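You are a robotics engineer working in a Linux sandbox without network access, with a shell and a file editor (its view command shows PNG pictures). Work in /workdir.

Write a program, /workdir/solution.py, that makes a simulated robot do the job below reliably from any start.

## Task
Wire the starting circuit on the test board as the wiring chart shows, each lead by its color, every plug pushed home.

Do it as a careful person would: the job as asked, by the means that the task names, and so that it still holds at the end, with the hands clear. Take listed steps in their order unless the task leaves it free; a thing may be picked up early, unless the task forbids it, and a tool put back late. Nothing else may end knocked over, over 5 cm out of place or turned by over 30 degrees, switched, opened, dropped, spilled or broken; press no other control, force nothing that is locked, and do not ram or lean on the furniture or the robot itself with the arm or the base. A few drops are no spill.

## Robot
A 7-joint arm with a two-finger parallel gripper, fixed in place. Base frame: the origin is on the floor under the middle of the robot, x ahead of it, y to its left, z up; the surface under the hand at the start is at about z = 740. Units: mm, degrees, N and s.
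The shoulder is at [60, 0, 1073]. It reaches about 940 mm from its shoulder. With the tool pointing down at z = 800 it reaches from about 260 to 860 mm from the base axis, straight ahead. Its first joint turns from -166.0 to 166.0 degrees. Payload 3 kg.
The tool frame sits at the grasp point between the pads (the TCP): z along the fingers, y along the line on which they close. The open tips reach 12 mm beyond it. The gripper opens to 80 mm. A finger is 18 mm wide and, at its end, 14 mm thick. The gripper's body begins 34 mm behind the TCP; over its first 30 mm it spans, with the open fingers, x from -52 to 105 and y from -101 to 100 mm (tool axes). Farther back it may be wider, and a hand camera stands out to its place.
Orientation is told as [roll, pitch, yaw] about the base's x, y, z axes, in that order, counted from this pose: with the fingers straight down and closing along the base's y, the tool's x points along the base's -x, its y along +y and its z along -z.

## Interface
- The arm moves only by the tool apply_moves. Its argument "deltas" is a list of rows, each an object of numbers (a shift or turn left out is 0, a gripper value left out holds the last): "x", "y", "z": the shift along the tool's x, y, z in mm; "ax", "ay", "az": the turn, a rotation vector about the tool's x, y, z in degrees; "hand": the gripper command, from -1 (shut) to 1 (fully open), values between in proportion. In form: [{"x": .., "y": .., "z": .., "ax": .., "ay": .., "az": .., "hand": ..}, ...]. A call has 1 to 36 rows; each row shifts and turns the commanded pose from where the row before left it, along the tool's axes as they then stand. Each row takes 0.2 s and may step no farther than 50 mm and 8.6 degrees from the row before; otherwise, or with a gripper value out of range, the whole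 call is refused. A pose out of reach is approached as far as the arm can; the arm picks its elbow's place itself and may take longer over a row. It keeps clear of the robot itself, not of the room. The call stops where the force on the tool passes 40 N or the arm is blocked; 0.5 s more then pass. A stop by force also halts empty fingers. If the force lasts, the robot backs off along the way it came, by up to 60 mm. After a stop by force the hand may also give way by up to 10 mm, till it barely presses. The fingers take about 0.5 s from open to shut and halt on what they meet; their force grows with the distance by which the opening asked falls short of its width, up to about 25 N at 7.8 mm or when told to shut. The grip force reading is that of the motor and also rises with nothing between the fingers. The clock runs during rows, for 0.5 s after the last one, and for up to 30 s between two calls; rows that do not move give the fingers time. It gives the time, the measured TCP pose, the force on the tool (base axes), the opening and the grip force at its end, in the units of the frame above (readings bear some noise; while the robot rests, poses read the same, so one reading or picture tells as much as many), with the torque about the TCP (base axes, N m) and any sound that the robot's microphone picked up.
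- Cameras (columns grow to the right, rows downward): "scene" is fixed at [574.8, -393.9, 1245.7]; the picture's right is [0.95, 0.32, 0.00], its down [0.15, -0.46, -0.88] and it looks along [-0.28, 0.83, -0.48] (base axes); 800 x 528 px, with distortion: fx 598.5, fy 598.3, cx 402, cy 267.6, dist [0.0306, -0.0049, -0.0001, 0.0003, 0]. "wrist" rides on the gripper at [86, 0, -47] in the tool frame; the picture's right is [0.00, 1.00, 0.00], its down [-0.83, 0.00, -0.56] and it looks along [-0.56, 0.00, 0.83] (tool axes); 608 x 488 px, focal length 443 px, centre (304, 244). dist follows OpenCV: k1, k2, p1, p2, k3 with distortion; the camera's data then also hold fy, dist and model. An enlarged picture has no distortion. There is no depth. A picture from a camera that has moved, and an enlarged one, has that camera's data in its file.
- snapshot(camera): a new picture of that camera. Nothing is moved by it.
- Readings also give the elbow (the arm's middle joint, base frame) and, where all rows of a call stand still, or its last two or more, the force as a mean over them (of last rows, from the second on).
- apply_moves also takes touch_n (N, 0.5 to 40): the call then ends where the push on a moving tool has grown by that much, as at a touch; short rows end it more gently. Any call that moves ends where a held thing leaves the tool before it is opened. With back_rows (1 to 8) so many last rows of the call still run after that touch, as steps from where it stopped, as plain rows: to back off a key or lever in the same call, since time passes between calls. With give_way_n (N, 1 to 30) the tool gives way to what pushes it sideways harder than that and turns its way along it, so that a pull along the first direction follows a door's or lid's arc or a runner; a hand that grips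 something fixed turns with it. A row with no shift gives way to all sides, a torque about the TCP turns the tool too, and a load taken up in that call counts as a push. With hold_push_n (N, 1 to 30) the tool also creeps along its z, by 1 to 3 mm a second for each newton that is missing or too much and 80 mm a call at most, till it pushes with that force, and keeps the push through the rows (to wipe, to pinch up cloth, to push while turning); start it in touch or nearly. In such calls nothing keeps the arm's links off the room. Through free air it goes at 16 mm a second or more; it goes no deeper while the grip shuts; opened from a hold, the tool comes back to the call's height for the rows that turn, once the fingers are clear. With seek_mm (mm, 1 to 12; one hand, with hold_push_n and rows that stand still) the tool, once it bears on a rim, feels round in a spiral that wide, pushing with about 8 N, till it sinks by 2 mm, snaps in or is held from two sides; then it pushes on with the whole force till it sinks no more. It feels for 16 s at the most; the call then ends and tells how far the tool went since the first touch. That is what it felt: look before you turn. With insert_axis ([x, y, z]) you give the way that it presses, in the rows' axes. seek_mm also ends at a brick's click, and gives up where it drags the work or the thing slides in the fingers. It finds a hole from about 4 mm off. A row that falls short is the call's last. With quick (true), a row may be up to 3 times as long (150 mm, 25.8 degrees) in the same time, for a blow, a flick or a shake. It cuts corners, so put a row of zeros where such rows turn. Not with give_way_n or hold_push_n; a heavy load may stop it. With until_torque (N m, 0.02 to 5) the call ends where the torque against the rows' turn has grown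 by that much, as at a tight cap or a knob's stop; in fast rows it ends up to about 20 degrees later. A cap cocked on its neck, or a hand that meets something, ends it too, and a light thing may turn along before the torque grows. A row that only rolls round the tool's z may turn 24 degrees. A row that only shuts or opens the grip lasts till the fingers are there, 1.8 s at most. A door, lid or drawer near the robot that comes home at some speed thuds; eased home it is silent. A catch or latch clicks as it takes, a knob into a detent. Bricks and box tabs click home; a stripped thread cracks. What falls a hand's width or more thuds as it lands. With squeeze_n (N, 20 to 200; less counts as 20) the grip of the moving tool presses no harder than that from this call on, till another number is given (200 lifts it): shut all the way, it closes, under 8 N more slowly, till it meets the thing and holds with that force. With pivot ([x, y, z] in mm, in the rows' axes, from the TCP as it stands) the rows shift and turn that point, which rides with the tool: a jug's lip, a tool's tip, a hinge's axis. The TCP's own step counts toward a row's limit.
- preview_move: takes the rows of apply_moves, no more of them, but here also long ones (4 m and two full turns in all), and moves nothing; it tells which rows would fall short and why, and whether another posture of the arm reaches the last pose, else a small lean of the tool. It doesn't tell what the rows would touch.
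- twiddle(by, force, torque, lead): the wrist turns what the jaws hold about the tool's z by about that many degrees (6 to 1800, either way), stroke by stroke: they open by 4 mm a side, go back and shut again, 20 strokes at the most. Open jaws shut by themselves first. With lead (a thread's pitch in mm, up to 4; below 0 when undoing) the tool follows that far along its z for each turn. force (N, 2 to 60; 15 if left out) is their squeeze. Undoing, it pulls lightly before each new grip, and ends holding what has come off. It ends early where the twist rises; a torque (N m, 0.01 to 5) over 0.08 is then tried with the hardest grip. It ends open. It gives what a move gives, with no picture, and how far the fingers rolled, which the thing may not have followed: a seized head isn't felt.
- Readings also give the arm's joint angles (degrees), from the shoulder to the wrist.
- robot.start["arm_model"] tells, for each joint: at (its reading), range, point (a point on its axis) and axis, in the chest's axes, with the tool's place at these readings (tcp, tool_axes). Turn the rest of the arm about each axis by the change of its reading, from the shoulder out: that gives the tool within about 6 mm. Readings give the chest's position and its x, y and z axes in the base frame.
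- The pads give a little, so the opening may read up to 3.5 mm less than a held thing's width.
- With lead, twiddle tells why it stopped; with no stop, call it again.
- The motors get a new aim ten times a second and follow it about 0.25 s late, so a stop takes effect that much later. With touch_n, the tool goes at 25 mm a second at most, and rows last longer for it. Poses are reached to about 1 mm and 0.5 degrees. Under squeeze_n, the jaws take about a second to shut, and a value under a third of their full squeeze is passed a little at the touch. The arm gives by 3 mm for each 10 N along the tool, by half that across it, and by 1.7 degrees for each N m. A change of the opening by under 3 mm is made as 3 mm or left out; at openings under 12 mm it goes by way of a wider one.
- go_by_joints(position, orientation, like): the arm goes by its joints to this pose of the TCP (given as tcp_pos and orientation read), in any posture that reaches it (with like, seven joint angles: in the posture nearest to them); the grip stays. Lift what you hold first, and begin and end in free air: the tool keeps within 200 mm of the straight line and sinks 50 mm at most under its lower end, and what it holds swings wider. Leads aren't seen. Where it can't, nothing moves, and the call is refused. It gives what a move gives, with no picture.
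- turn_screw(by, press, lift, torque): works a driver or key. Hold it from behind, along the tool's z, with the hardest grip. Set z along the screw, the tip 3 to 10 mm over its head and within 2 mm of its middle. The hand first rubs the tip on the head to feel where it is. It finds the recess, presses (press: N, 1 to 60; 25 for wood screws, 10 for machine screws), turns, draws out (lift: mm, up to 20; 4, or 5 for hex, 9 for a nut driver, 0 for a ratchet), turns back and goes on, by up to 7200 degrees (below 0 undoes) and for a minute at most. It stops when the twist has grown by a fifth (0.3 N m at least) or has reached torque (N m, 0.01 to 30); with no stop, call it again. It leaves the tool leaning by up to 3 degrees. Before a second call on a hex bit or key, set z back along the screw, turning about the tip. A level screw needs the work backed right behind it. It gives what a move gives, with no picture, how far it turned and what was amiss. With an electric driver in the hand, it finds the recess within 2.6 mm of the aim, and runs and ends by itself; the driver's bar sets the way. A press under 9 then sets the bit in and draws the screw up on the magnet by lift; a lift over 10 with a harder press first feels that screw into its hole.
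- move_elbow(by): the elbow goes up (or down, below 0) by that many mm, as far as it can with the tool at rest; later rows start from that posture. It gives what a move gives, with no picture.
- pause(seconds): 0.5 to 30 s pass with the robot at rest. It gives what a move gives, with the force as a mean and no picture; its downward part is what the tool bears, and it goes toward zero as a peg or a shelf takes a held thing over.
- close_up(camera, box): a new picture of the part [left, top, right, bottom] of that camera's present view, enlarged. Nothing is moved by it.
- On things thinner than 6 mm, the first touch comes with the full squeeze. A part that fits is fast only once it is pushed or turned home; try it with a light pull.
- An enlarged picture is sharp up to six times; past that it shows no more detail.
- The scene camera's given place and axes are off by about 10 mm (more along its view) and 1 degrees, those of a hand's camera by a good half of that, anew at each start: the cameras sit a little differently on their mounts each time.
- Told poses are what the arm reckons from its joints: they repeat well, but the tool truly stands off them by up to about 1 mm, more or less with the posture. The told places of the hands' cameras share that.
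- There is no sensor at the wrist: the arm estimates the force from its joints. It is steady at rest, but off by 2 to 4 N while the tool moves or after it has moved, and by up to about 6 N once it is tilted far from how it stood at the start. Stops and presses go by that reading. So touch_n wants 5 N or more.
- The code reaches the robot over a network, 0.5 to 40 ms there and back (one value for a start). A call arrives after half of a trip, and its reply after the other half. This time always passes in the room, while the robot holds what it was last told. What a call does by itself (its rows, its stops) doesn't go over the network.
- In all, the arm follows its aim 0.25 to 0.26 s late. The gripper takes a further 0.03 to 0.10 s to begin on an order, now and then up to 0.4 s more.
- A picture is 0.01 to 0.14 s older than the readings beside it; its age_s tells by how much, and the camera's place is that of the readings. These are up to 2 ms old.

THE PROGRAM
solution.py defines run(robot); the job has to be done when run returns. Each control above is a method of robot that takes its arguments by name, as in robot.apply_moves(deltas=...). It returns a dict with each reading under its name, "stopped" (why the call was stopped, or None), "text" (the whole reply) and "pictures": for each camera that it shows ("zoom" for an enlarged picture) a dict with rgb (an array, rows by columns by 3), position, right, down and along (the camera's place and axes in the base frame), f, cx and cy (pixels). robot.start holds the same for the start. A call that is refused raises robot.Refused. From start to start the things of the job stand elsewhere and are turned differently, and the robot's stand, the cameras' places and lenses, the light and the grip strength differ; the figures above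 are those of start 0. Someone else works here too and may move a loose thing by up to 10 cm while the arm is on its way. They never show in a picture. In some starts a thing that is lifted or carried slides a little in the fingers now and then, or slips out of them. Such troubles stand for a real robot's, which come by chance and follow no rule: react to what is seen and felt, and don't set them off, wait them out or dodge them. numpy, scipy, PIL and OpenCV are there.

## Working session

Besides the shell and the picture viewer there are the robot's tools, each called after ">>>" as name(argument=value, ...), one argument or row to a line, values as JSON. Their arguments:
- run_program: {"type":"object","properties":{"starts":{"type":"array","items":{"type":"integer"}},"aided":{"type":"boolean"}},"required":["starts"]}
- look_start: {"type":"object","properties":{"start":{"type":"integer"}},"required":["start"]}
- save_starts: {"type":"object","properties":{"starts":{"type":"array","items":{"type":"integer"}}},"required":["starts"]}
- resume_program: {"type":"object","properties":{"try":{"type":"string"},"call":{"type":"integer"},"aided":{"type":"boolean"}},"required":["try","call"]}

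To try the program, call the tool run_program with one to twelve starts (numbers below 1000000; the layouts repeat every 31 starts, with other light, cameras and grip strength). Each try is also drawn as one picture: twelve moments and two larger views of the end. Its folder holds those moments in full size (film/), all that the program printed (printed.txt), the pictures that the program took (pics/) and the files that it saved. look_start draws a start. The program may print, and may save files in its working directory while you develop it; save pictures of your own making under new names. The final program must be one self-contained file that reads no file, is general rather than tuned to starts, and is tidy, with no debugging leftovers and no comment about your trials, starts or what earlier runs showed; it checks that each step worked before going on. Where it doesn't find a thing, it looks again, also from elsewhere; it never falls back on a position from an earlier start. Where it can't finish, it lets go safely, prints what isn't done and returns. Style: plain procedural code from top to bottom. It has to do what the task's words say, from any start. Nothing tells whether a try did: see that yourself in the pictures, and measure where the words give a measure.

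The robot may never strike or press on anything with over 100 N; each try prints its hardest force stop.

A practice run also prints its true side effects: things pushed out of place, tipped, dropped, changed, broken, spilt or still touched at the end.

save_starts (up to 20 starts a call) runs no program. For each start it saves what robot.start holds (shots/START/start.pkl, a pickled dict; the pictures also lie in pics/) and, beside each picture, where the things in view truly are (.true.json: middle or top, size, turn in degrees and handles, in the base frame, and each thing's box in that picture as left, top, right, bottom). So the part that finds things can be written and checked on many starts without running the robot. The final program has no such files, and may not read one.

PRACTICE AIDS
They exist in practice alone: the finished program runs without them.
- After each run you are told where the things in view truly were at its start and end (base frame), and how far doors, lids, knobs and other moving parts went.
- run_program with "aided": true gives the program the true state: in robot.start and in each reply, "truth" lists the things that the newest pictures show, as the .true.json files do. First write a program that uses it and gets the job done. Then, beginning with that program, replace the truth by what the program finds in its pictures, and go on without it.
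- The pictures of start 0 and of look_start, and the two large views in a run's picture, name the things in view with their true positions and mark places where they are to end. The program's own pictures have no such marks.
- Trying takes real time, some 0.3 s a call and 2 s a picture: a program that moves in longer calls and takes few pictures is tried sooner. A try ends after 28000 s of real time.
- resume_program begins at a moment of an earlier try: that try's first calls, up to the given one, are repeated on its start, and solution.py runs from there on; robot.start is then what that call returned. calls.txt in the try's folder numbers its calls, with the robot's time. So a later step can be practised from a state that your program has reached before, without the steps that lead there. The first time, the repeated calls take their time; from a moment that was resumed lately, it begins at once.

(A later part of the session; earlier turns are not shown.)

```bash
cd /workdir && sed -n 520,1000p solution.py
```

```text
    if response.max() < 0.4 or response.max() > response[1:-1, 1:-1].max():
        return None
    weight = np.maximum(response - 0.9 * response.max(), 0)
    return project(view, np.tensordot(weight, level_grid(middle, half, cell), 2) / weight.sum())


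def sight_rings(job, view, half, nearer=0.0):
    """Sightings (view, socket, pixel) of the rings, all shifted alike by up to half, with the camera so much nearer."""
    view = make_view(view, job["mount"] + [0, 0, nearer, 0, 0, 0])
    places = {name: from_board(job["board"], place) for name, place in SOCKETS.items()}
    responses = [np.maximum(ring_response(view, place, half, 0.5), 0) ** 2 for place in places.values()]
    votes = sum(cv2.GaussianBlur(cv2.dilate(response, np.ones((7, 7))), (0, 0), 2) for response in responses)
    offset = level_grid(np.zeros(3), half, 0.5).reshape(-1, 3)[votes.argmax()]
    seen = [(view, name, find_ring(view, place + offset, 4)) for name, place in places.items()]
    return [sighting for sighting in seen if sighting[2] is not None]


def fit_board(job, height, doubt):
    """Fits the board's pose and the wrist camera's mount to the sightings; gives the error that is left.

    The bench is taken to be at height, give or take doubt.
    """
    def misses(values):
        rows = [(project(make_view(view, values[4:]), from_board(values[:4], SOCKETS[name])) - pixel)
                * np.linalg.norm(view["eye"] - job["board"][:3]) / view["f"] / 0.4
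                for view, name, pixel in job["sightings"]]
        return np.concatenate(rows + [values[4:7] / [6, 6, 12], values[7:] / 0.8, [(values[2] - height) / doubt]])

    fit = least_squares(misses, np.append(job["board"], job["mount"]), loss="soft_l1",
                        x_scale=[1, 1, 1, .3, 1, 1, 1, .2, .2, .2])
    job["board"], job["mount"] = fit.x[:4], fit.x[4:]
    return 0.4 * np.percentile(np.abs(fit.fun[:-7]), 80)


def locate_board(job):
    """Finds the board roughly, in the scene camera or else by sweeping the bench with the wrist camera."""
    robot = job["robot"]
    score, board = search_board(make_view(robot.snapshot(camera="scene")["pictures"]["scene"]))
    first = bearing(tool_pose(job)[0])
    targets = [board[:3]] if score > 0.55 else []
    targets += [520 * toward(first + turn) + BENCH_Z * UP for turn in (0, 35, -35, 70, -70)]
    for target in targets:
        goal = viewpoint(job, target, 470)
        if not (reset_posture(job, goal) or travel(job, goal)):
            continue
        score, board = search_board(photograph(job))
        if score > 0.6:
            job["board"] = board
            if measure_board(job):
                return True
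    return False


def measure_board(job):
    """Sights the sockets from several sides, which fixes both the board and the camera's mount."""
    views, job["sightings"] = [], []
    for u, distance, swing, tilt in ((0, 360, 0, 30), (-50, 290, -80, 20), (50, 290, 30, 50), (60, 250, 90, -10),
                                     (0, 300, 170, 0), (-70, 250, 110, -15), (0, 240, -10, 10)):
        if travel(job, viewpoint(job, from_board(job["board"], [u, 0, 45]), distance, swing, tilt)):
            views.append(photograph(job))
            choices = [sight_rings(job, views[-1], 30, nearer) for nearer in (0, -12, 12, -24, 24, -36, 36)]
            job["sightings"] += max(choices, key=len)
            if len(job["sightings"]) < 4:
                return False
            fit_board(job, BENCH_Z, 3)
    job["sightings"] = [sighting for view in views for sighting in sight_rings(job, view, 2)]
    return len(job["sightings"]) >= 25 and fit_board(job, BENCH_Z, 10) < 1.0


def on_chart(across, up):
    """Points of the chart's face in its own frame, by their distances across it and up from its foot."""
    foot, top = np.array(CHART_FACE, float)
    return np.concatenate([across[..., None], foot + up[..., None] * (top - foot) / np.linalg.norm(top - foot)], -1)


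def search_chart(view, board):
    """Best match of the chart's outline behind the board: (score, chart)."""
    across, up = (g.ravel() for g in np.meshgrid(np.linspace(-1, 1, 15), np.linspace(-1, 1, 9)))
    rim, half = np.maximum(np.abs(across), np.abs(up)) == 1, np.linalg.norm(np.subtract(*CHART_FACE)) / 2
    outlines = [on_chart(across[rim] * (CHART_WIDTH / 2 + grow), half + up[rim] * (half + grow)) for grow in (-6, 6)]
    logs = log_colours(view)
    warmth = logs[..., 0] - logs[..., 2]
    paper = ramp(warmth - np.percentile(warmth, 75), -0.25, -0.45) * ramp(logs.mean(2) - np.median(logs), -0.3, 0.0)
    paper = cv2.GaussianBlur(paper.astype(np.float32), (0, 0), 2.0)
    feet = from_board(board, [(u, v, 0) for u in range(-200, 201, 8) for v in range(200, 421, 6)])
    matches = []
    for yaw in board[3] + np.arange(-30, 31, 2):
        inner, outer = (sample(paper, project(view, feet[:, None] + outline @ spin(yaw).T), np.nan)
                        for outline in outlines)
        scores = np.nan_to_num(inner - outer).mean(1)
        matches.append((scores.max(), np.append(feet[scores.argmax()], yaw)))
    return max(matches, key=lambda match: match[0])


def read_chart(view, chart):
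    """The two sockets of each colour, from the dots on the chart's plan of the board; None if a dot is unclear."""
    logs, inks, misfits = log_colours(view), np.repeat(list(COLOURS.values()), 2, axis=0), []
    across, up = np.meshgrid(np.arange(-16, 17.0), np.arange(-16, 17.0))
    for u, v, _ in SOCKETS.values():
        patch = sample(logs, project(view, from_board(chart, on_chart(1.16 * u + across, 170 + 1.06 * v + up))))
        tones = (cv2.blur(patch, (7, 7)) - np.median(patch, axis=(0, 1)))[6:-6, 6:-6].reshape(-1, 1, 3)
        misfits.append(np.linalg.norm(tones - inks, axis=2).min(0) / np.linalg.norm(inks, axis=1))
    sockets, chosen = linear_sum_assignment(misfits)
    circuit = {}
    for name, ink in zip(SOCKETS, chosen):
        circuit.setdefault(list(COLOURS)[ink // 2], []).append(name)
    return circuit if np.array(misfits)[sockets, chosen].max() < 0.6 else None


def locate_chart(job):
    """Finds and reads the chart, which stands behind the board and which the hand has to keep off."""
    for u, distance in ((30, 560), (-60, 560), (120, 560), (-130, 600), (0, 640)):
        if travel(job, viewpoint(job, from_board(job["board"], [u, 270, 90]), distance, 0, 2)):
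            view = photograph(job)
            score, chart = search_chart(view, job["board"])
            circuit = read_chart(view, chart) if score > 0.3 else None
            if circuit:
                job["chart"], job["circuit"] = chart, circuit
                return True
    return False


# ---------------------------------------------------------------- seeing the plugs

# The map of the bench is a grid in the board frame; the stations are the places that the camera looks at.
MAP_CELL = 3.0
MAP = level_grid(np.zeros(3), 720, MAP_CELL)[100:-100]
STATIONS = [(-330, -60, 0), (330, -60, 0), (0, -120, 0), (-330, 140, 0), (330, 140, 0), (0, 100, 0),
            (-540, -60, 0), (540, -60, 0)]


def colour_maps(view):
    """For each lead colour and for bare wood, how much each pixel looks like it."""
    logs = log_colours(view)
    tones = np.stack([logs.mean(2), logs[..., 0] - logs[..., 1], logs[..., 1] - logs[..., 2]], -1)
    warmth = tones[..., 1] + tones[..., 2]
    wood = np.median(tones[np.abs(warmth - np.percentile(warmth, 80)) < 0.12], axis=0)
    light, rg, gb = (tones - wood).transpose(2, 0, 1)
    maps = {"red": ramp(rg - gb, 0.25, 0.6), "green": ramp(-rg, 0.28, 0.5),
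            "yellow": ramp(gb - rg + 0.4 * np.minimum(light, 0.1), 0.17, 0.42) * ramp(rg, -0.45, -0.25)}
    neutral = ramp(-gb - rg, 0.2, 0.42) * (1 - maps["green"]) * (1 - maps["red"])
    thin = cv2.morphologyEx(logs.max(2), cv2.MORPH_BLACKHAT, np.ones((11, 11)))
    dark = ramp(thin, 0.6, 1.0) * ramp(light, -0.5, -0.8) * (1 - maps["green"]) * (1 - maps["red"])
    maps["black"] = np.maximum(neutral * ramp(light, 0.05, -0.15), dark)
    maps["white"] = neutral * ramp(light, 0.05, 0.25)
    maps["wood"] = 1 - np.maximum.reduce([neutral, dark, maps["red"], maps["green"], maps["yellow"]])
    return {name: image.astype(np.float32) for name, image in maps.items()}


def plug_pattern():
    """Points (along, across) on and round a plug's outline, and weights that add up to 1 on a plug."""
    along, across = (g.ravel() for g in np.meshgrid(np.arange(-30, 19.1, 1.5), np.arange(-10.5, 10.6, 1.5)))
    half = np.interp(along, [-23, -13.1, -13], [2.2, 4, 6])
    depth = np.minimum(half - np.abs(across), BODY / 2 - along)
    weights = np.clip(depth / 2.5, -1, 1) * (depth > -4.6) * ((along < BODY / 2) | (np.abs(across) > 2.5))
    weights = np.where(weights > 0, weights / weights[weights > 0].sum(), weights / -weights[weights < 0].sum())
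    return along[weights != 0], across[weights != 0], weights[weights != 0]


PATTERN = plug_pattern()


def axis_of(plug):
    """A plug is (x, y, z, heading, slope): the middle of its body and the way its pin points."""
    heading, slope = np.radians(plug[..., 3]), np.radians(plug[..., 4])
    return np.stack([np.cos(heading) * np.cos(slope), np.sin(heading) * np.cos(slope), np.sin(slope)], -1)


def plug_scores(view, image, plugs):
    """How well each of the plugs matches a colour map."""
    along, across, weights = PATTERN
    axes = axis_of(plugs)
    sides = np.cross(axes, plugs[:, :3] - view["eye"])
    sides /= np.linalg.norm(sides, axis=1, keepdims=True)
    points = plugs[:, None, :3] + along[:, None] * axes[:, None] + across[:, None] * sides[:, None]
    return sample(image, project(view, points)) @ weights


def bench_maps(job, view):
    """The colour maps, and under "open" the pixels hidden neither by the board, the chart nor the fingers."""
    shown = np.ones(view["rgb"].shape[:2], np.float32)
    corners = np.array([(x, y, z) for x in (-1, 1) for y in (-1, 1) for z in (-1, 1)])
    solids = [board_solid(job["board"], box) for box in [PLATE] + DARK_BLOCKS + GREY_BLOCKS + FITTINGS]
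    clouds = [middle + (corners * (half + 1)) @ axes.T for middle, axes, half in solids + [chart_solid(job["chart"])]]
    position, axes = view["tool"]
    clouds += np.split(finger_points(view["opening"]) @ axes.T + position, 2)
    for cloud in clouds:
        cloud = cloud[(cloud - view["eye"]) @ view["axes"][:, 2] > 20]
        if len(cloud) > 2:
            cv2.fillConvexPoly(shown, cv2.convexHull(np.rint(project(view, cloud)).astype(np.int32)), 0.0)
    return dict(colour_maps(view), open=shown)


def round_plug(plug, along, across):
    """Level grid of points at the plug's height, by their distances along and across it."""
    along, across = np.meshgrid(along, across)
    return plug[:3] + along[..., None] * toward(plug[3]) + across[..., None] * toward(plug[3] + 90)


def find_plugs(job, view, maps, colour, middle, half):
    """The plugs of a colour, two at most, that lie on the bench within half of middle."""
    grid = level_grid(np.append(middle[:2], job["board"][2] + 6), half, 1.5)
    pixels = project(view, grid)
    solid = cv2.GaussianBlur(sample(maps[colour], pixels), (0, 0), 2.6) * sample(maps["open"], pixels)
    solid *= cv2.blur(sample(maps["wood"], pixels), (25, 25)) > 0.2
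    peaks = (solid > 0.62) & (solid == cv2.dilate(solid, np.ones((9, 9))))
    turns = np.array([[*(slide * toward(heading)), heading, 0]
                      for heading in range(0, 360, 12) for slide in (-6, -3, 0, 3, 6)])
    matches, kept = [], []
    for point in grid[peaks][np.argsort(-solid[peaks])[:60]]:
        starts = np.append(point, [0, 0]) + turns
        score, plug = climb_best(lambda plugs: plug_scores(view, maps[colour], plugs), starts, 1, [1.5, 1.5, 0, 5, 0])
        beside_pin = project(view, round_plug(plug, np.arange(17, 27), [-3.5, 3.5]))
        matches.append((score - 0.6 * sample(maps[colour], beside_pin).mean(), plug))
    for score, plug in sorted(matches, key=lambda match: -match[0]):
        body, flanks = (project(view, round_plug(plug, np.arange(-20, 21, 2), across)) for across in ([0], [-12, 12]))
        if (score > 0.7 and sample(maps["open"], body).mean() > 0.75 and sample(maps["wood"], flanks).mean() > 0.3
                and all(np.linalg.norm(plug[:3] - other[:3]) > 11 for other in kept)):
            kept.append(plug)
    return kept[:2]


def in_the_way(view, maps, colour, plug):
    """The area of cables across the plug and where the finger tips go down beside it; those near by count a little."""
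    pixels = project(view, round_plug(plug, np.arange(-22, 30), np.arange(-27, 28)))
    along, across = np.meshgrid(np.arange(-22, 30), np.abs(np.arange(-27, 28)))
    others = [maps[name] for name in COLOURS if name != colour and {name, colour} != {"black", "white"}]
    own, others = (sample(image * maps["open"], pixels) > 0.6 for image in (maps[colour], np.maximum.reduce(others)))
    cables = own & (across > 10) | others & (across > 6)
    crossing = others & (across < 4) & (np.abs(along) < BODY / 2)
    return (cables & (along > -13) & (along < 7)).sum() + crossing.sum() + 0.04 * cables.sum()


def map_bench(job, view, maps):
    """Enters what a view shows into the map of the bench and into the lists of loose plugs."""
    pixels = project(view, from_board(job["board"], MAP))
    shown = sample(maps["open"], pixels) > 0.99
    for name in job["map"]:
        job["map"][name] = np.where(shown, sample(maps[name], pixels) > 0.5, job["map"][name])
    job["top"] |= job["map"]["wood"]
    middle = view["eye"] + view["axes"][:, 2] * (job["board"][2] - view["eye"][2]) / view["axes"][2, 2]
    found = {colour: find_plugs(job, view, maps, colour, middle, 360) for colour in COLOURS}
    for colour, plugs in found.items():
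        unseen = [old for old in job["loose"][colour] if all(np.linalg.norm(old[:3] - new[:3]) > 11 for new in plugs)
                  and sample(maps["open"], project(view, round_plug(old, [-25, 0, 25], [-12, 12]))).min() < 0.5]
        job["loose"][colour] = (plugs + unseen)[:2]
    return found


def survey(job, colour, count):
    """Looks over the bench until it has seen count plugs of the colour; gives each with what is in its way."""
    hint = np.mean([plug[:3] for plug in job["loose"][colour]] or [job["board"][:3]], axis=0)
    stations = from_board(job["board"], STATIONS)
    seen = []
    for index in np.argsort(np.linalg.norm(stations - hint, axis=1) + 300 * (np.arange(len(stations)) >= 2)):
        view = look_down(job, stations[index], 450)
        if view is None:
            continue
        maps = bench_maps(job, view)
        seen += [(plug, in_the_way(view, maps, colour, plug)) for plug in map_bench(job, view, maps)[colour]
                 if all(np.linalg.norm(plug[:3] - other[:3]) > 11 for other, _ in seen)]
        if len(seen) >= count:
            break
    return seen


def plug_outline():
    """Rows (along, across, outward along, outward across, on the body's side, on its end) round a plug."""
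    rows = [(t, 2, 0, 1, 0, 0) for t in np.arange(16, 25, 0.7)]
    rows += [(BODY / 2 + PIN - 2 + 2 * np.cos(a), 2 * np.sin(a), np.cos(a), np.sin(a), 0, 0) for a in (0.2, 0.6, 1.0)]
    rows += [(t, np.interp(t, [-23, -13], [2.75, 4.25]), 0, 1, 0, 0) for t in np.arange(-22.4, -15, 0.6)]
    rows += [(t, 0, 0, 1, 1, 0) for t in np.arange(-9, 10, 1.5)]
    rows += [(BODY / 2, y, 1, 0, 0, 1) for y in (2.8, 3.3, 3.8, 4.3)]
    return np.vstack([rows, np.array(rows) * [1, -1, 1, -1, -1, 1]]).T


def fit_plug(views, plug):
    """A plug's pose, with its height and slope, from its outline in two close views: (score, plug)."""
    along, across, out_along, out_across, on_side, on_end = plug_outline()
    images = [cv2.GaussianBlur(-np.diff(log_colours(view), axis=2), (0, 0), 0.7) for view in views]

    def scores(plugs):
        axes, total = axis_of(plugs), 0.0
        for view, image in zip(views, images):
            rays = plugs[:, :3] - view["eye"]
            sides = np.cross(axes, rays)
            slant = np.abs((axes * rays).sum(1)) / np.linalg.norm(sides, axis=1)
            sides /= np.linalg.norm(sides, axis=1, keepdims=True)
            half = 1.5 + 4.5 * (np.abs(sides[:, 2]) + np.sqrt(1 - sides[:, 2] ** 2))
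            points = (plugs[:, None, :3] + (along + 4.5 * np.outer(slant, on_end))[..., None] * axes[:, None]
                      + (across + np.outer(half, on_side))[..., None] * sides[:, None])
            normals = out_along[:, None] * axes[:, None] + out_across[:, None] * sides[:, None]
            step = edge_steps(view, image, points, normals, 0.6)
            steps = np.where(along > 14, np.maximum(step @ [0.3, 1.0], 0), np.linalg.norm(step, axis=2))
            total = total + np.sqrt(steps).mean(1)
        return total / len(views)

    sight = (views[-1]["eye"] - plug[:3]) / (views[-1]["eye"][2] - plug[2])
    starts = np.array([[*(plug[:3] + lift * sight + slide * toward(plug[3])), plug[3] + turn, slope]
                       for lift in range(-2, 15, 2) for slide in (-2, -1, 0, 1, 2)
                       for turn in (-2, 0, 2) for slope in range(-30, 21, 5)])
    return climb_best(scores, starts, 3, [0.4, 0.4, 1, 1, 2.5])


def fit_cable(job, views, colour, stretch):
    """A level stretch of cable, given like a plug, from two close views: (score, stretch)."""
    images = [cv2.GaussianBlur(bench_maps(job, view)[colour], (0, 0), 1.5) for view in views]

    def scores(stretches):
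        axes = axis_of(stretches)[:, None]
        line = stretches[:, None, :3] + np.arange(-12, 13, 2.0)[:, None] * axes
        return np.min([sum(weight * sample(image, project(view, line + across * np.cross(axes, UP))).mean(1)
                           for across, weight in ((-1, 0.5), (1, 0.5), (-5, -0.5), (5, -0.5)))
                       for view, image in zip(views, images)], axis=0)

    starts = np.array([[*(stretch[:3] + across * toward(stretch[3] + 90) + lift * UP), stretch[3] + turn, 0]
                       for across in range(-12, 13) for lift in range(-4, 21, 3) for turn in range(-24, 25, 6)])
    return climb_best(scores, starts, 1, [0.5, 0.5, 1.5, 3, 0])


# ---------------------------------------------------------------- seeing the plug in the hand

# A hold tells where the root of the pin would be from the TCP if the plug sat straight (along the plug, across it
# and toward the camera), and by how much the plug has pitched, pin toward the camera, about the pads' middle.
NOMINAL_HOLD = np.array([GRIP_BACK + BODY / 2, 0, -GRIP_RISE, 0])
PADS = np.array([3.0, 0, -GRIP_RISE])


def held_points(holds, points):
    """For each hold, where points of the plug, counted from the root of its pin, are in the tool's axes."""
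    along, across, near = np.moveaxis(holds[:, None, :3] + points - PADS, 2, 0)
    cos, sin = np.cos(np.radians(holds[:, 3:])), np.sin(np.radians(holds[:, 3:]))
    return (np.stack([along * cos - near * sin, across, along * sin + near * cos], -1) + PADS) @ attitude(0, LEAN)


def held_outline(face_shows):
    """Points on the outline of a held plug and their outward directions; it differs if the body's end face shows."""
    rows = [(t, 2, 0, 0, 1) for t in np.arange(1.5, 7, 0.5)]
    rows += [(PIN - 2 + 2 * cos, 2 * sin, 0, cos, sin) for cos, sin, _ in map(toward, range(5, 96, 10))]
    rows += [(0, y, 1.8 if face_shows else 4.5, 1, 0) for y in np.arange(0.1, 1.6, 0.2)]
    rows += [(0, y, -4.5 if face_shows else 4.5, 1, 0) for y in np.arange(2.5, 4.1, 0.2)]
    rows += [(t, 6, 4.2, 0, 1) for t in np.arange(-6, -2, 0.4)]
    rows = np.vstack([rows, np.array(rows) * [1, -1, 1, 1, -1]])
    return rows[:, :3], np.column_stack([rows[:, 3:], np.zeros(len(rows))])


def fit_hold(view):
    """How the plug sits in the fingers: (the share of its outline that shows sharply there, hold)."""
    image = cv2.GaussianBlur(log_colours(view), (0, 0), 0.001 * view["f"])
    position, axes = view["tool"]
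    outlines = held_outline(False), held_outline(True)

    def best_of(holds, gap):
        def placed(points):
            return held_points(holds, points) @ axes.T + position

        root, tip = np.moveaxis(placed(np.array([(0, 0, 0), (PIN, 0, 0)])), 1, 0)
        face_shows = (((view["eye"] - root) * (tip - root)).sum(1) > 0)[:, None, None]
        points, normals = (np.where(face_shows, shown, hidden) for hidden, shown in zip(*outlines))
        steps = edge_steps(view, image, placed(points), placed(points + normals) - placed(points), gap)
        scores = np.sqrt(np.minimum(np.linalg.norm(steps, axis=2) / (0.2 + 1.33 * gap), 1.0)).mean(1)
        scores += 0.005 * np.minimum(holds[:, 3], 0)
        return scores.max(), holds[scores.argmax()]

    slid = [(along, across, 0, 0) for along in np.arange(-9, 10, 0.2) for across in np.arange(-2, 2.1, 0.2)]
    straight = best_of(NOMINAL_HOLD + slid, 0.35)
    tipped = [(along, across, 0, pitch) for along in np.arange(-2.5, 2.6, 0.12) for across in (-0.1, 0, 0.1)
              for pitch in range(-16, 23, 2)]
    pitched = best_of(straight[1] + tipped, 0.15)
    return pitched if pitched[0] > 0.875 else (min(straight[0], 0.875), straight[1])


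# ---------------------------------------------------------------- planning

def loose_solids(job, plug):
    """The loose plugs other than the given one, as solids."""
    return [(other[:3] + toward(other[3]) * 2, spin(other[3]), np.array([25.0, 7.0, 6.0]))
            for plugs in job["loose"].values() for other in plugs if np.linalg.norm(other[:3] - plug[:3]) > 8]


def grasp_of(job, plug, grip=PLUGGING):
    """The pose for taking a plug.  For plugging in, the hand leans over the cable as far as the bench lets it
    and no farther than the plug's slope asks; otherwise the finger tips stay above any cable."""
    turn, tilt = grip
    if grip == PLUGGING:
        tilt += min(plug[4], 0.0)
        position = plug[:3] + attitude(plug[3], tilt) @ attitude(0, LEAN).T @ [-GRIP_BACK, 0, GRIP_RISE]
        return np.append(position[:2], max(position[2], job["board"][2] + 6 + GRIP_RISE)), plug[3], tilt
    tips = toward(abs(tilt)) @ [12, 9, 0]
    return np.append(plug[:2], tips + max(plug[2] - 2, job["board"][2] + 5)), plug[3] + turn, tilt


def squared(grip):
    """The grip as it is once the closing fingers have turned the plug."""
    return 180 * round(grip[0] / 180), grip[1]


def raised(goal, height):
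    return goal[0] + height * UP, *goal[1:]


def look_pose(grasp):
    """Where the camera sees the plug well, a little short of a grasp."""
    position, heading, tilt = grasp
    return position + 65 * UP - (25 + 0.3 * tilt) * toward(heading), heading, tilt


def fits(job, solids, grasp, spare=0.0):
    """Whether the open hand can look at a plug and take it."""
    if distance_to(solids, HAND[::3] @ attitude(*grasp[1:]).T + grasp[0]).min() < 3 + spare:
        return False
    for pose in (grasp, look_pose(grasp)):
        fingers, hand, margin = room_at(job, solids, *pose, 26)
        if fingers < 1.5 + spare or hand < 3 + spare or margin < 5 + spare:
            return False
    return True


def map_at(job, image, points):
    return sample(image.astype(np.float32), (to_board(job["board"], points) - MAP[0, 0])[..., :2] / MAP_CELL)


def distances_within(cells):
    return cv2.distanceTransform(cells.astype(np.uint8), cv2.DIST_L2, 5) * MAP_CELL


def edge_distances(job):
    """For each cell of the map, how far it lies inside the part of the bench top that has been seen."""
    top = (job["top"] | inside(PLATE, MAP, 40)).astype(np.uint8)
    for step, size in ((cv2.MORPH_CLOSE, 4), (cv2.MORPH_OPEN, 13), (cv2.MORPH_CLOSE, 21)):
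        top = cv2.morphologyEx(top, step, np.ones((size, size)), borderValue=0)
    return distances_within(top)


def bare_for(job, colour):
    """The cells of the map that are bare wood once the lead of that colour is lifted."""
    return job["map"]["wood"] | cv2.dilate(job["map"][colour].astype(np.uint8), np.ones((3, 3))).astype(bool)


def free_spots(job, plug):
    """Places with a heading where a plug would lie on bare wood, well inside the bench's edges."""
    own = np.linalg.norm((from_board(job["board"], MAP) - plug[:3] + 12 * toward(plug[3]))[..., :2], axis=2) < 40
    bare, edges = job["map"]["wood"] | own & ~inside(PLATE, MAP, 3), edge_distances(job)
    points = from_board(job["board"], MAP[::5, ::5][(edges[::5, ::5] > 50) & bare[::5, ::5]]) + 6 * UP
    spots = []
    for heading in np.arange(0, 360, 15) + job["board"][3]:
        patch = round_plug(np.array([0, 0, 0, heading]), np.arange(-34, 39, 3), np.arange(-36, 37, 3)).reshape(-1, 3)
        clear = (map_at(job, bare, points[:, None] + patch) < 0.5).sum(1) <= 2
        spots += [[*point, heading, 0] for point in points[clear]]
    return np.array(spots).reshape(-1, 5)


def usable_grips(job, plug, grips, spare=0.0):
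    """Those of the grips for which there is room at a plug and which have not failed there."""
    solids = fixed_solids(job) + loose_solids(job, plug)
    failed = [grip for place, grip in job["missed"] if np.linalg.norm(place - plug[:3]) < 8]
    return [grip for grip in grips if failed.count(grip) < 1 + (grip == PLUGGING) and len(failed) < 5
            and fits(job, solids, grasp_of(job, plug, grip), spare)]


def sprung_back(spots, plug, anchor):
    """Where a plug laid at each spot comes to rest: its cable takes back half of a stretch and most of a turn."""
    away, before = (spots[:, :3] - anchor) * [1, 1, 0], (plug[:3] - anchor) * [1, 1, 0]
    radius = np.linalg.norm(away, axis=1, keepdims=True)
    turn = wrap(bearing(away.T) - bearing(before) + plug[3] - spots[:, 3])
    return np.column_stack([spots[:, :3] - away / radius * np.clip(0.5 * (radius - np.linalg.norm(before)), 0, 35),
                            spots[:, 3] + np.clip(0.8 * turn, -30, 30), spots[:, 4]])


def plan_shift(job, plug, socket):
    """For the free plug of a lead seated in socket: a grip, and a spot where it could be taken for plugging in."""
    solids, anchor = fixed_solids(job) + loose_solids(job, plug), from_board(job["board"], SOCKETS[socket])
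    grips, spots = usable_grips(job, plug, MOVING, -1.0), free_spots(job, plug)
    away, sprung = spots[:, :3] - anchor, sprung_back(spots, plug, anchor)
    bend = np.abs(wrap(spots[:, 3] - bearing(away.T)))
    others = np.maximum.reduce([job["map"][colour] for colour, ends in job["circuit"].items() if socket not in ends])
    cost = np.linalg.norm(spots[:, :3] - plug[:3], axis=1) + 1.2 * np.abs(wrap(spots[:, 3] - plug[3]))
    cost += 1.5 * np.maximum(bend - 45, 0)
    cost += 150 * sum(np.linalg.norm(spots[:, :3] - old, axis=1) < 25 for old in job["tried"])
    cost += 8 * np.maximum(40 - map_at(job, distances_within(~others), sprung[:, :3]), 0)
    order = np.argsort(cost)
```

```bash
cd /workdir && sed -n 1000,1350p solution.py
```

```text
    order = np.argsort(cost)
    order = order[(np.linalg.norm(away, axis=1) + 0.4 * bend < TETHER + 45)[order]]
    for spare, spare_after in ((10.0, 4.0), (3.0, 0.0), (3.0, None)) if grips else ():
        for spot, rest in zip(spots[order[:1200]], sprung[order[:1200]]):
            if ((spare_after is None or fits(job, solids, grasp_of(job, rest), spare_after))
                    and fits(job, solids, grasp_of(job, spot), spare)):
                for grip in grips[:4]:
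                    grasp, place = grasp_of(job, plug, grip), grasp_of(job, spot, squared(grip))
                    if abs(swing_of(*place) - swing_of(*grasp)) < 200 and fits(job, solids, place):
                        return grip, spot
    return None


def plan_laying(job, colour, grip, near):
    """For a lead that hangs from the hand: where the hand lands its lower end, and the spot for the held end."""
    bare = bare_for(job, colour)
    solids = fixed_solids(job) + loose_solids(job, np.zeros(5))
    spots = free_spots(dict(job, map={"wood": bare}), np.zeros(5))
    back = -axis_of(spots)[:, None]
    lines = spots[:, None, :3] + np.arange(0, 281, 8)[:, None] * back
    room = distances_within(bare | (edge_distances(job) == 0))
    cost = 0.3 * np.linalg.norm(spots[:, :3] - near, axis=1)
    cost += 6 * np.maximum(110 - map_at(job, edge_distances(job), lines).min(1), 0)
    cost += 8 * np.maximum(50 - map_at(job, room, lines), 0).mean(1)
    cost += 1000 * inside(PLATE, to_board(job["board"], lines), 50).any(1)
    cost += 5 * np.maximum(120 - distance_to([chart_solid(job["chart"])], lines[:, -1]), 0)
    cost += 150 * sum(np.linalg.norm(spots[:, :3] - old, axis=1) < 40 for old in job["tried"])
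    for index in np.argsort(cost)[:2000]:
        place = grasp_of(job, spots[index], grip)
        landing = swung(np.append(lines[index, -1, :2], job["board"][2] + HANG), swing_of(*place), 0)
        if (fits(job, solids, grasp_of(job, spots[index]), 12) and fits(job, solids, place, 5)
                and posture(job, *landing)[1] > 5):
            return landing, spots[index]
    return None


def cable_grasps(job, colour):
    """Straight stretches of a lead on bare wood, each with a grip; those a little behind a plug come first."""
    points = from_board(job["board"], MAP[job["map"][colour] & (edge_distances(job) > 15)]) + 6 * UP
    plugs = [plug[:3] for plug in job["loose"][colour]]
    cable, options, looked = cv2.dilate(job["map"][colour].astype(np.uint8), np.ones((3, 3))), [], []
    for heading in np.arange(0, 180, 15) if len(points) else []:
        origin = np.array([0, 0, 0, heading])
        line, flanks = (round_plug(origin, np.arange(-12, 13, 3), across).reshape(-1, 3)
                        for across in ([0], [side * gap for side in (-1, 1) for gap in range(9, 22, 3)]))
        straight = map_at(job, cable, points[:, None] + line).mean(1)
        clear = map_at(job, job["map"]["wood"], points[:, None] + flanks).mean(1)
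        good = (straight > 0.85) & (clear > 0.75)
        for point, value in zip(points[good], (straight + 5 * clear)[good]):
            ahead = min((plug - point for plug in plugs), key=np.linalg.norm, default=70 * toward(heading))
            stretch = np.append(point, [heading + 180 * (ahead @ toward(heading) < 0), 0])
            options.append((value - abs(np.linalg.norm(ahead) - 60) / 40, stretch))
    for _, stretch in sorted(options, key=lambda option: -option[0]):
        if all(np.linalg.norm(stretch[:3] - other[:3]) > 15 for other in looked):
            looked.append(stretch)
            for grip in usable_grips(job, stretch, MOVING, 1.0)[:1]:
                yield stretch, grip


def seat_pose(job, socket, heading, hold, height=0.0):
    """The pose in which a held plug, sitting straight, has its body height above the socket's mouth."""
    root = from_board(job["board"], SOCKETS[socket]) + height * UP
    return root - attitude(heading, LEAN - 90) @ attitude(0, LEAN).T @ hold[:3], heading, LEAN - 90


def heading_values(job, socket, seated):
    """For each heading with room for the hand at a socket, how ample that room is."""
    solids = fixed_solids(dict(job, seated=[name for name in seated if name != socket]))
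    values = {}
    for heading in job["board"][3] + np.arange(-70, 171, 5):
        fingers, hand, margin = room_at(job, solids, *seat_pose(job, socket, heading, NOMINAL_HOLD, 1), 23)
        if min(fingers, hand) > 1 and margin > 4:
            margin = min(margin, posture(job, *seat_pose(job, socket, heading, NOMINAL_HOLD, 70))[1])
            balked = sum(name == socket and abs(heading - old) < 12 for name, old in job["balked"])
            values[heading] = min(hand, 1.5 * (margin - 3), 15) + 0.02 * min(hand, 2 * margin) - 2 * balked
    return values


def lane_spot(job, socket, lane, distance):
    """A plug on the bench that points away from a socket, in the direction lane."""
    return np.append(from_board(job["board"], [*SOCKETS[socket][:2], 6]) + distance * toward(lane), [lane, 0])


def landing_pose(job, hover, lane):
    """Where the hand is when the hanging plug is over the far end of its lane."""
    above = np.append(hover[0][:2], job["board"][2] + HANG)
    return headed_like(hover, above + (LANE + 45) * toward(lane) + 60 * toward(hover[1]), 0.0)


def lane_values(job, colour, socket):
    """For each direction from a socket, how well the lead's free plug would lie there."""
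    bare, edges, values = bare_for(job, colour), edge_distances(job), {}
    later = dict(job, seated=[*job["seated"], socket], loose={**job["loose"], colour: []})
    solids = fixed_solids(later) + loose_solids(later, np.zeros(5))
    standing = from_board(job["board"], np.reshape([SOCKETS[name] for name in job["seated"]], (-1, 3)))
    for lane in job["board"][3] + np.arange(-180, 180, 5):
        strip = round_plug(lane_spot(job, socket, lane, LANE), np.arange(-60, 91, 3), np.arange(-45, 46, 3))
        edge = map_at(job, edges, strip[15]).min()
        if (edge < 30 or inside(PLATE, to_board(job["board"], strip), 5).any()
                or distance_to([chart_solid(job["chart"])], strip[15]).min() < 110):
            continue
        grasps = [grasp_of(job, lane_spot(job, socket, lane, LANE + off)) for off in (-30, 0, 20)]
        _, hand, margin = np.mean([np.clip(room_at(job, solids, *grasp, 27), -5, 20) for grasp in grasps], axis=0)
        clutter = (map_at(job, bare, strip) < 0.5).sum()
        along, across, _ = ((standing - lane_spot(job, socket, lane, 0)[:3]) @ spin(lane)).T
        failed = sum(name == socket and abs(wrap(lane - old)) < 25 for name, old in job["failed"])
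        values[lane] = (0.4 * hand + 0.25 * margin + 0.15 * min(edge, 70) - 5 * min(clutter, 8) / 8 - 0.06 * clutter
                        - 4 * (ramp(np.abs(across), 45, 15) * (along > 0)).sum() - 10 * failed)
    return values


def plan_lead(job, colour):
    """The socket to fill first, the hand's heading there and the lane for the free plug, or None."""
    options = []
    for first, second in (job["circuit"][colour], job["circuit"][colour][::-1]):
        later = max(heading_values(job, second, [*job["seated"], first]).values(), default=-99)
        lanes = lane_values(job, colour, first)
        for heading, room in heading_values(job, first, job["seated"]).items():
            worth = min(room, 13) + 0.2 * room + min(later, 12)
            options += [(worth + value + 0.12 * min(abs(wrap(heading - lane)), 90), first, heading, lane)
                        for lane, value in lanes.items()]
    for _, socket, heading, lane in sorted(options, reverse=True):
        if posture(job, *landing_pose(job, seat_pose(job, socket, heading, NOMINAL_HOLD), lane))[1] > 5:
            return socket, heading, lane
    return None


# ---------------------------------------------------------------- taking and laying down

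def holding(job):
    return 8.5 < job["reading"]["grip_width"] < 17.5


def settle(job, goal, step=10.0):
    """Moves to goal and takes out what is left of the arm's error."""
    arrived = move(job, goal, step=step)
    for _ in range(2):
        if arrived and np.linalg.norm(goal[0] - tool_pose(job)[0]) > 0.5:
            arrived = move(job, goal)
    return arrived


def two_views(job, pose, opening):
    """Views from a place beside pose and from pose, where the hand then is; None if it cannot get there."""
    sides = [(pose[0] + side * toward(pose[1] + 90) + 20 * UP, *pose[1:]) for side in (-55, 55)]
    side = max(sides, key=lambda side: min(room_at(job, fixed_solids(job), *side, opening)))
    if not travel(job, side, opening=opening):
        return None
    first = photograph(job)
    return [first, photograph(job)] if move(job, pose) else None


def look_closely(job, colour, plug, pose, opening):
    """Measures a plug from close by; None if it no longer lies there."""
    views = two_views(job, pose, opening)
    if views is None:
        return None
    near = [seen for seen in find_plugs(job, views[1], bench_maps(job, views[1]), colour, plug, 30)
            if np.linalg.norm(seen[:3] - plug[:3]) < 14 and abs(wrap(seen[3] - plug[3])) < 20]
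    if not near:
        return None
    score, fitted = fit_plug(views, near[0])
    fitted[4] *= abs(fitted[4]) > 3
    resting = job["board"][2] + 6 - 0.21 * min(fitted[4], 0)
    fitted[2] = max(resting, fitted[2] - 1)
    return fitted if score > 0.35 else near[0]


def take(job, colour, plug, grip=PLUGGING):
    """Grips a plug; gives the grasp, or None."""
    found = look_closely(job, colour, plug, look_pose(grasp_of(job, plug, grip)), 26)
    if found is not None:
        grasp = grasp_of(job, found, grip)
        if move(job, raised(grasp, 22)) and move(job, raised(grasp, 5), step=6) and settle(job, grasp, 2.0):
            set_grip(job, 0)
            if holding(job):
                job["loose"][colour] = [old for old in job["loose"][colour] if np.linalg.norm(old[:3] - plug[:3]) > 8]
                return grasp
        set_grip(job, 26)
        shift(job, 40 * UP)
    job["missed"].append((plug[:3], grip))
    return None


def take_cable(job, colour):
    """Grips a lead by a clear stretch of its cable; gives the grip, or None."""
    for (rough, grip), _ in zip(cable_grasps(job, colour), range(4)):
        job["missed"].append((rough[:3], grip))
        views = two_views(job, look_pose(grasp_of(job, rough, grip)), 26)
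        score, stretch = fit_cable(job, views, colour, rough) if views else (0.0, None)
        if score > 0.4:
            grasp = raised(grasp_of(job, stretch, grip), -4)
            if move(job, raised(grasp, 22), opening=14) and move(job, grasp, step=5) and 1.5 < set_grip(job, 0) < 24:
                return squared(grip)
            set_grip(job, 26)
            shift(job, 40 * UP)
    return None


def put_down(job, place):
    """Lowers the held plug to place, or until it bears, and lets go."""
    if move(job, raised(place, 12), step=15):
        move(job, raised(place, 0.5), step=3, touch_n=8)
    set_grip(job, 24)
    shift(job, 50 * UP, step=15)


def shift_plug(job, colour, plug, grip, spot):
    """Lays a plug at another spot of the bench."""
    job["tried"].append(spot[:3])
    start, place = take(job, colour, plug, grip), grasp_of(job, spot, squared(grip))
    if start is not None:
        line = to_board(job["board"], np.linspace(start[0], place[0], 30))
        height = 130 if inside(PLATE, line, 45).any() else 35
        move(job, raised(start, height), raised(place, height), step=20)
        put_down(job, place)
        job["loose"][colour].append(spot)


def hang(job):
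    """Lifts the held plug till its whole lead hangs clear."""
    position, heading, tilt = tool_state(job)
    swing = swing_of(position, heading, tilt)
    top = np.append(position[:2], job["board"][2] + HANG) - 0.8 * tilt * toward(heading)
    top[:2] *= min(1.0, 620 / np.linalg.norm(top[:2]))
    midway = swung(top - (HANG - 250) * UP, swing, 0.2 * tilt)
    return move(job, (position + 50 * UP, heading, tilt), midway, swung(top, swing, 0), step=25)


def lay_lead(job, hover, lane):
    """Lands the hanging plug in a lane and goes on to above hover.  The hand comes down on its camera side
    of the socket if there is room, so that it pushes a cable that arches over the socket to its other side."""
    ways = ([headed_like(hover, np.append(hover[0][:2], job["board"][2] + 200) + back * toward(hover[1]), -10),
             headed_like(hover, hover[0] + 45 * UP + back * toward(hover[1]), -30)] for back in (60, 40, 20, 0))
    way = next((way for way in ways if min(min(room_at(job, fixed_solids(job), *goal, 12)) for goal in way) > 8), [])
    return carry(job, landing_pose(job, hover, lane)) and move(job, *way, raised(hover, 45), step=15)


def arch(job, grasp, socket, hover, veer):
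    """Goals from a grasp to above hover.  The plug rises far out, turned by veer about the socket of its lead,
    so that the cable is lifted rather than dragged under the board's fittings; then it passes high over that socket."""
    anchor = from_board(job["board"], SOCKETS[socket])
    root, out = anchor + 40 * UP, toward(bearing(grasp[0] - anchor) + veer)
    radius, swing = TETHER - 35, swing_of(*grasp)
    far = np.append(anchor[:2], job["board"][2]) + np.clip(np.linalg.norm((grasp[0] - anchor)[:2]), 215, 260) * out
    rising = [swung(far + 70 * UP, swing, 40), swung(far + 190 * UP, swing, 28)]
    span = min(np.linalg.norm((hover[0] - anchor)[:2]), 0.9 * radius)
    top = np.append(hover[0][:2], root[2] + np.sqrt(radius ** 2 - span ** 2))
    return [raised(grasp, 30), *[goal for goal in rising if min(room_at(job, fixed_solids(job), *goal, 12)) > 4],
            swung(root + (radius + 20) * 0.707 * (out + UP), swing, 15), swung(root + radius * UP, swing, 0),
            headed_like(hover, top, 0)]


def carry_over(job, grasp, socket, hover):
    """Carries a lead's second plug to above hover, and tries to one side and the other if the cable catches.

    Gives the way that it took, or None with the plug back above the grasp.
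    """
    for veer in (0, -35, 35):
        way = arch(job, grasp, socket, hover, veer)
        if move(job, *way[:-1], step=22, touch_n=14):
            return way if move(job, way[-1], step=22) else None
        below = [goal for goal in way[1:-1] if goal[0][2] < tool_pose(job)[0][2] - 10]
        if not holding(job) or not move(job, *below[::-1], way[0], step=22):
            break
    return None


# ---------------------------------------------------------------- plugging in

IN_HAND = [244, 278, 404, 438]  # the part of the wrist picture that shows a held plug


def push(job, home, rim):
    """Pushes the pin down, and once it is in the hole rocks the plug upright wherever it jams.

    Ends with the load taken off: (snapped, depth reached).
    """
    def depth():
        return home[0][2] + PIN - tool_pose(job)[0][2]

    job["heard"], asked, goal = "", depth(), rim + 4
    side, sides, sway = (tool_pose(job)[0] - home[0]) @ toward(home[1]), [0.5, 3.0, -2.0, 5.0, -4.0, 0.5], 0.0
    for count in range(12):
        done = shift(job, (asked - goal) * UP + sway * toward(home[1]), step=2)
        asked, sway = goal if done else depth(), 0.0
        jammed = asked - depth() > 3
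        on_rim = depth() < rim + (2.3 if count else 0.6)
        if "snap" in job["heard"] or not done or depth() > PIN + 4 or on_rim or jammed and not sides:
            break
        if jammed and count:
            sway = sides.pop(0) - side
            side += sway
        goal = rim + 6 if depth() < rim + 2.3 else depth() + 5.5 + 0.2 * count
    reached = depth()
    shift(job, max(0.0, asked - reached) * UP, step=3)
    return "snap" in job["heard"], reached


def push_further(job):
    """Pushes the held plug down until it stops, takes the load off and gives how far it sank."""
    start, asked, sunk = tool_pose(job)[0][2], 0.0, 0.0
    while asked - sunk < 5.5 and sunk < PIN and shift(job, (asked - sunk - 7.5) * UP, step=1.5):
        asked, sunk = sunk + 7.5, start - tool_pose(job)[0][2]
    shift(job, max(0.0, asked - sunk) * UP, step=3)
    return sunk


def wiggle(job, socket):
    """Frees a pin that has wedged in its hole: pushes on it while the hand leans to and fro about it."""
    start = tool_pose(job)[0][2]
    if shift(job, -6.5 * UP, step=2):
        position, axes = tool_pose(job)
        pin = axes.T @ (from_board(job["board"], SOCKETS[socket]) - 5 * UP - position)
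        if send(job, [{"ay": turn} for turn in (-2, -2, 0, 2, 2, 2, 2, 0, -2, -2)], pivot=pin.tolist()):
            shift(job, max(0.0, 6.5 - start + tool_pose(job)[0][2]) * UP, step=3)


def push_home(job, socket, heading, hold):
    """Feels for the hole, each miss ruling out the places near it, and pushes the plug in until it snaps."""
    home, misses = seat_pose(job, socket, heading, hold), []
    along, across = np.meshgrid(np.arange(-12, 9.1, 0.25), np.arange(-3.5, 3.6, 0.25))
    holes = home[0] + along[..., None] * toward(heading) + across[..., None] * toward(heading + 90)
    belief = np.exp(-0.5 * ((along + 0.6 + 0.45 * hold[3]) / 1.6) ** 2)
    belief += 0.2 * np.exp(-0.5 * ((along + 0.9 + 0.2 * hold[3]) / 3.6) ** 2)
    belief *= np.exp(-0.5 * (across / 0.6) ** 2)
    for _ in range(8):
        aim = holes.reshape(-1, 3)[cv2.GaussianBlur(belief, (0, 0), 3.5).argmax()]
        if not settle(job, (aim + (PIN + 2.5) * UP, *home[1:])) or not holding(job):
            return False
        snapped, depth = push(job, home, min(misses, default=0.3 + 0.005 * hold[3] ** 2))
        if not snapped and depth > 7:
            wiggle(job, socket)
        if holding(job) and (snapped or depth > 7):
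            push_further(job)
        if snapped or depth > 5:
            return "snap" in job["heard"]
        misses.append(depth)
        miss = np.linalg.norm((holes - tool_pose(job)[0])[..., :2], axis=2)
        belief = cv2.GaussianBlur(belief * (0.03 + ramp(miss, 1.0, 2.0)), (0, 0), 1.0)
        shift(job, max(1.0, depth + 2.5) * UP, step=5)
    return False


def insert(job, socket, heading):
    """From above a socket, sees how the plug sits in the fingers and pushes it home; else it comes back up."""
    hover = seat_pose(job, socket, heading, NOMINAL_HOLD, HOVER)
    high = fit_hold(photograph(job, IN_HAND))
    if move(job, hover, step=15) and holding(job):
        low = fit_hold(photograph(job, IN_HAND))
        score, hold = high if high[0] > low[0] + 0.03 and low[0] < 0.94 else low
```

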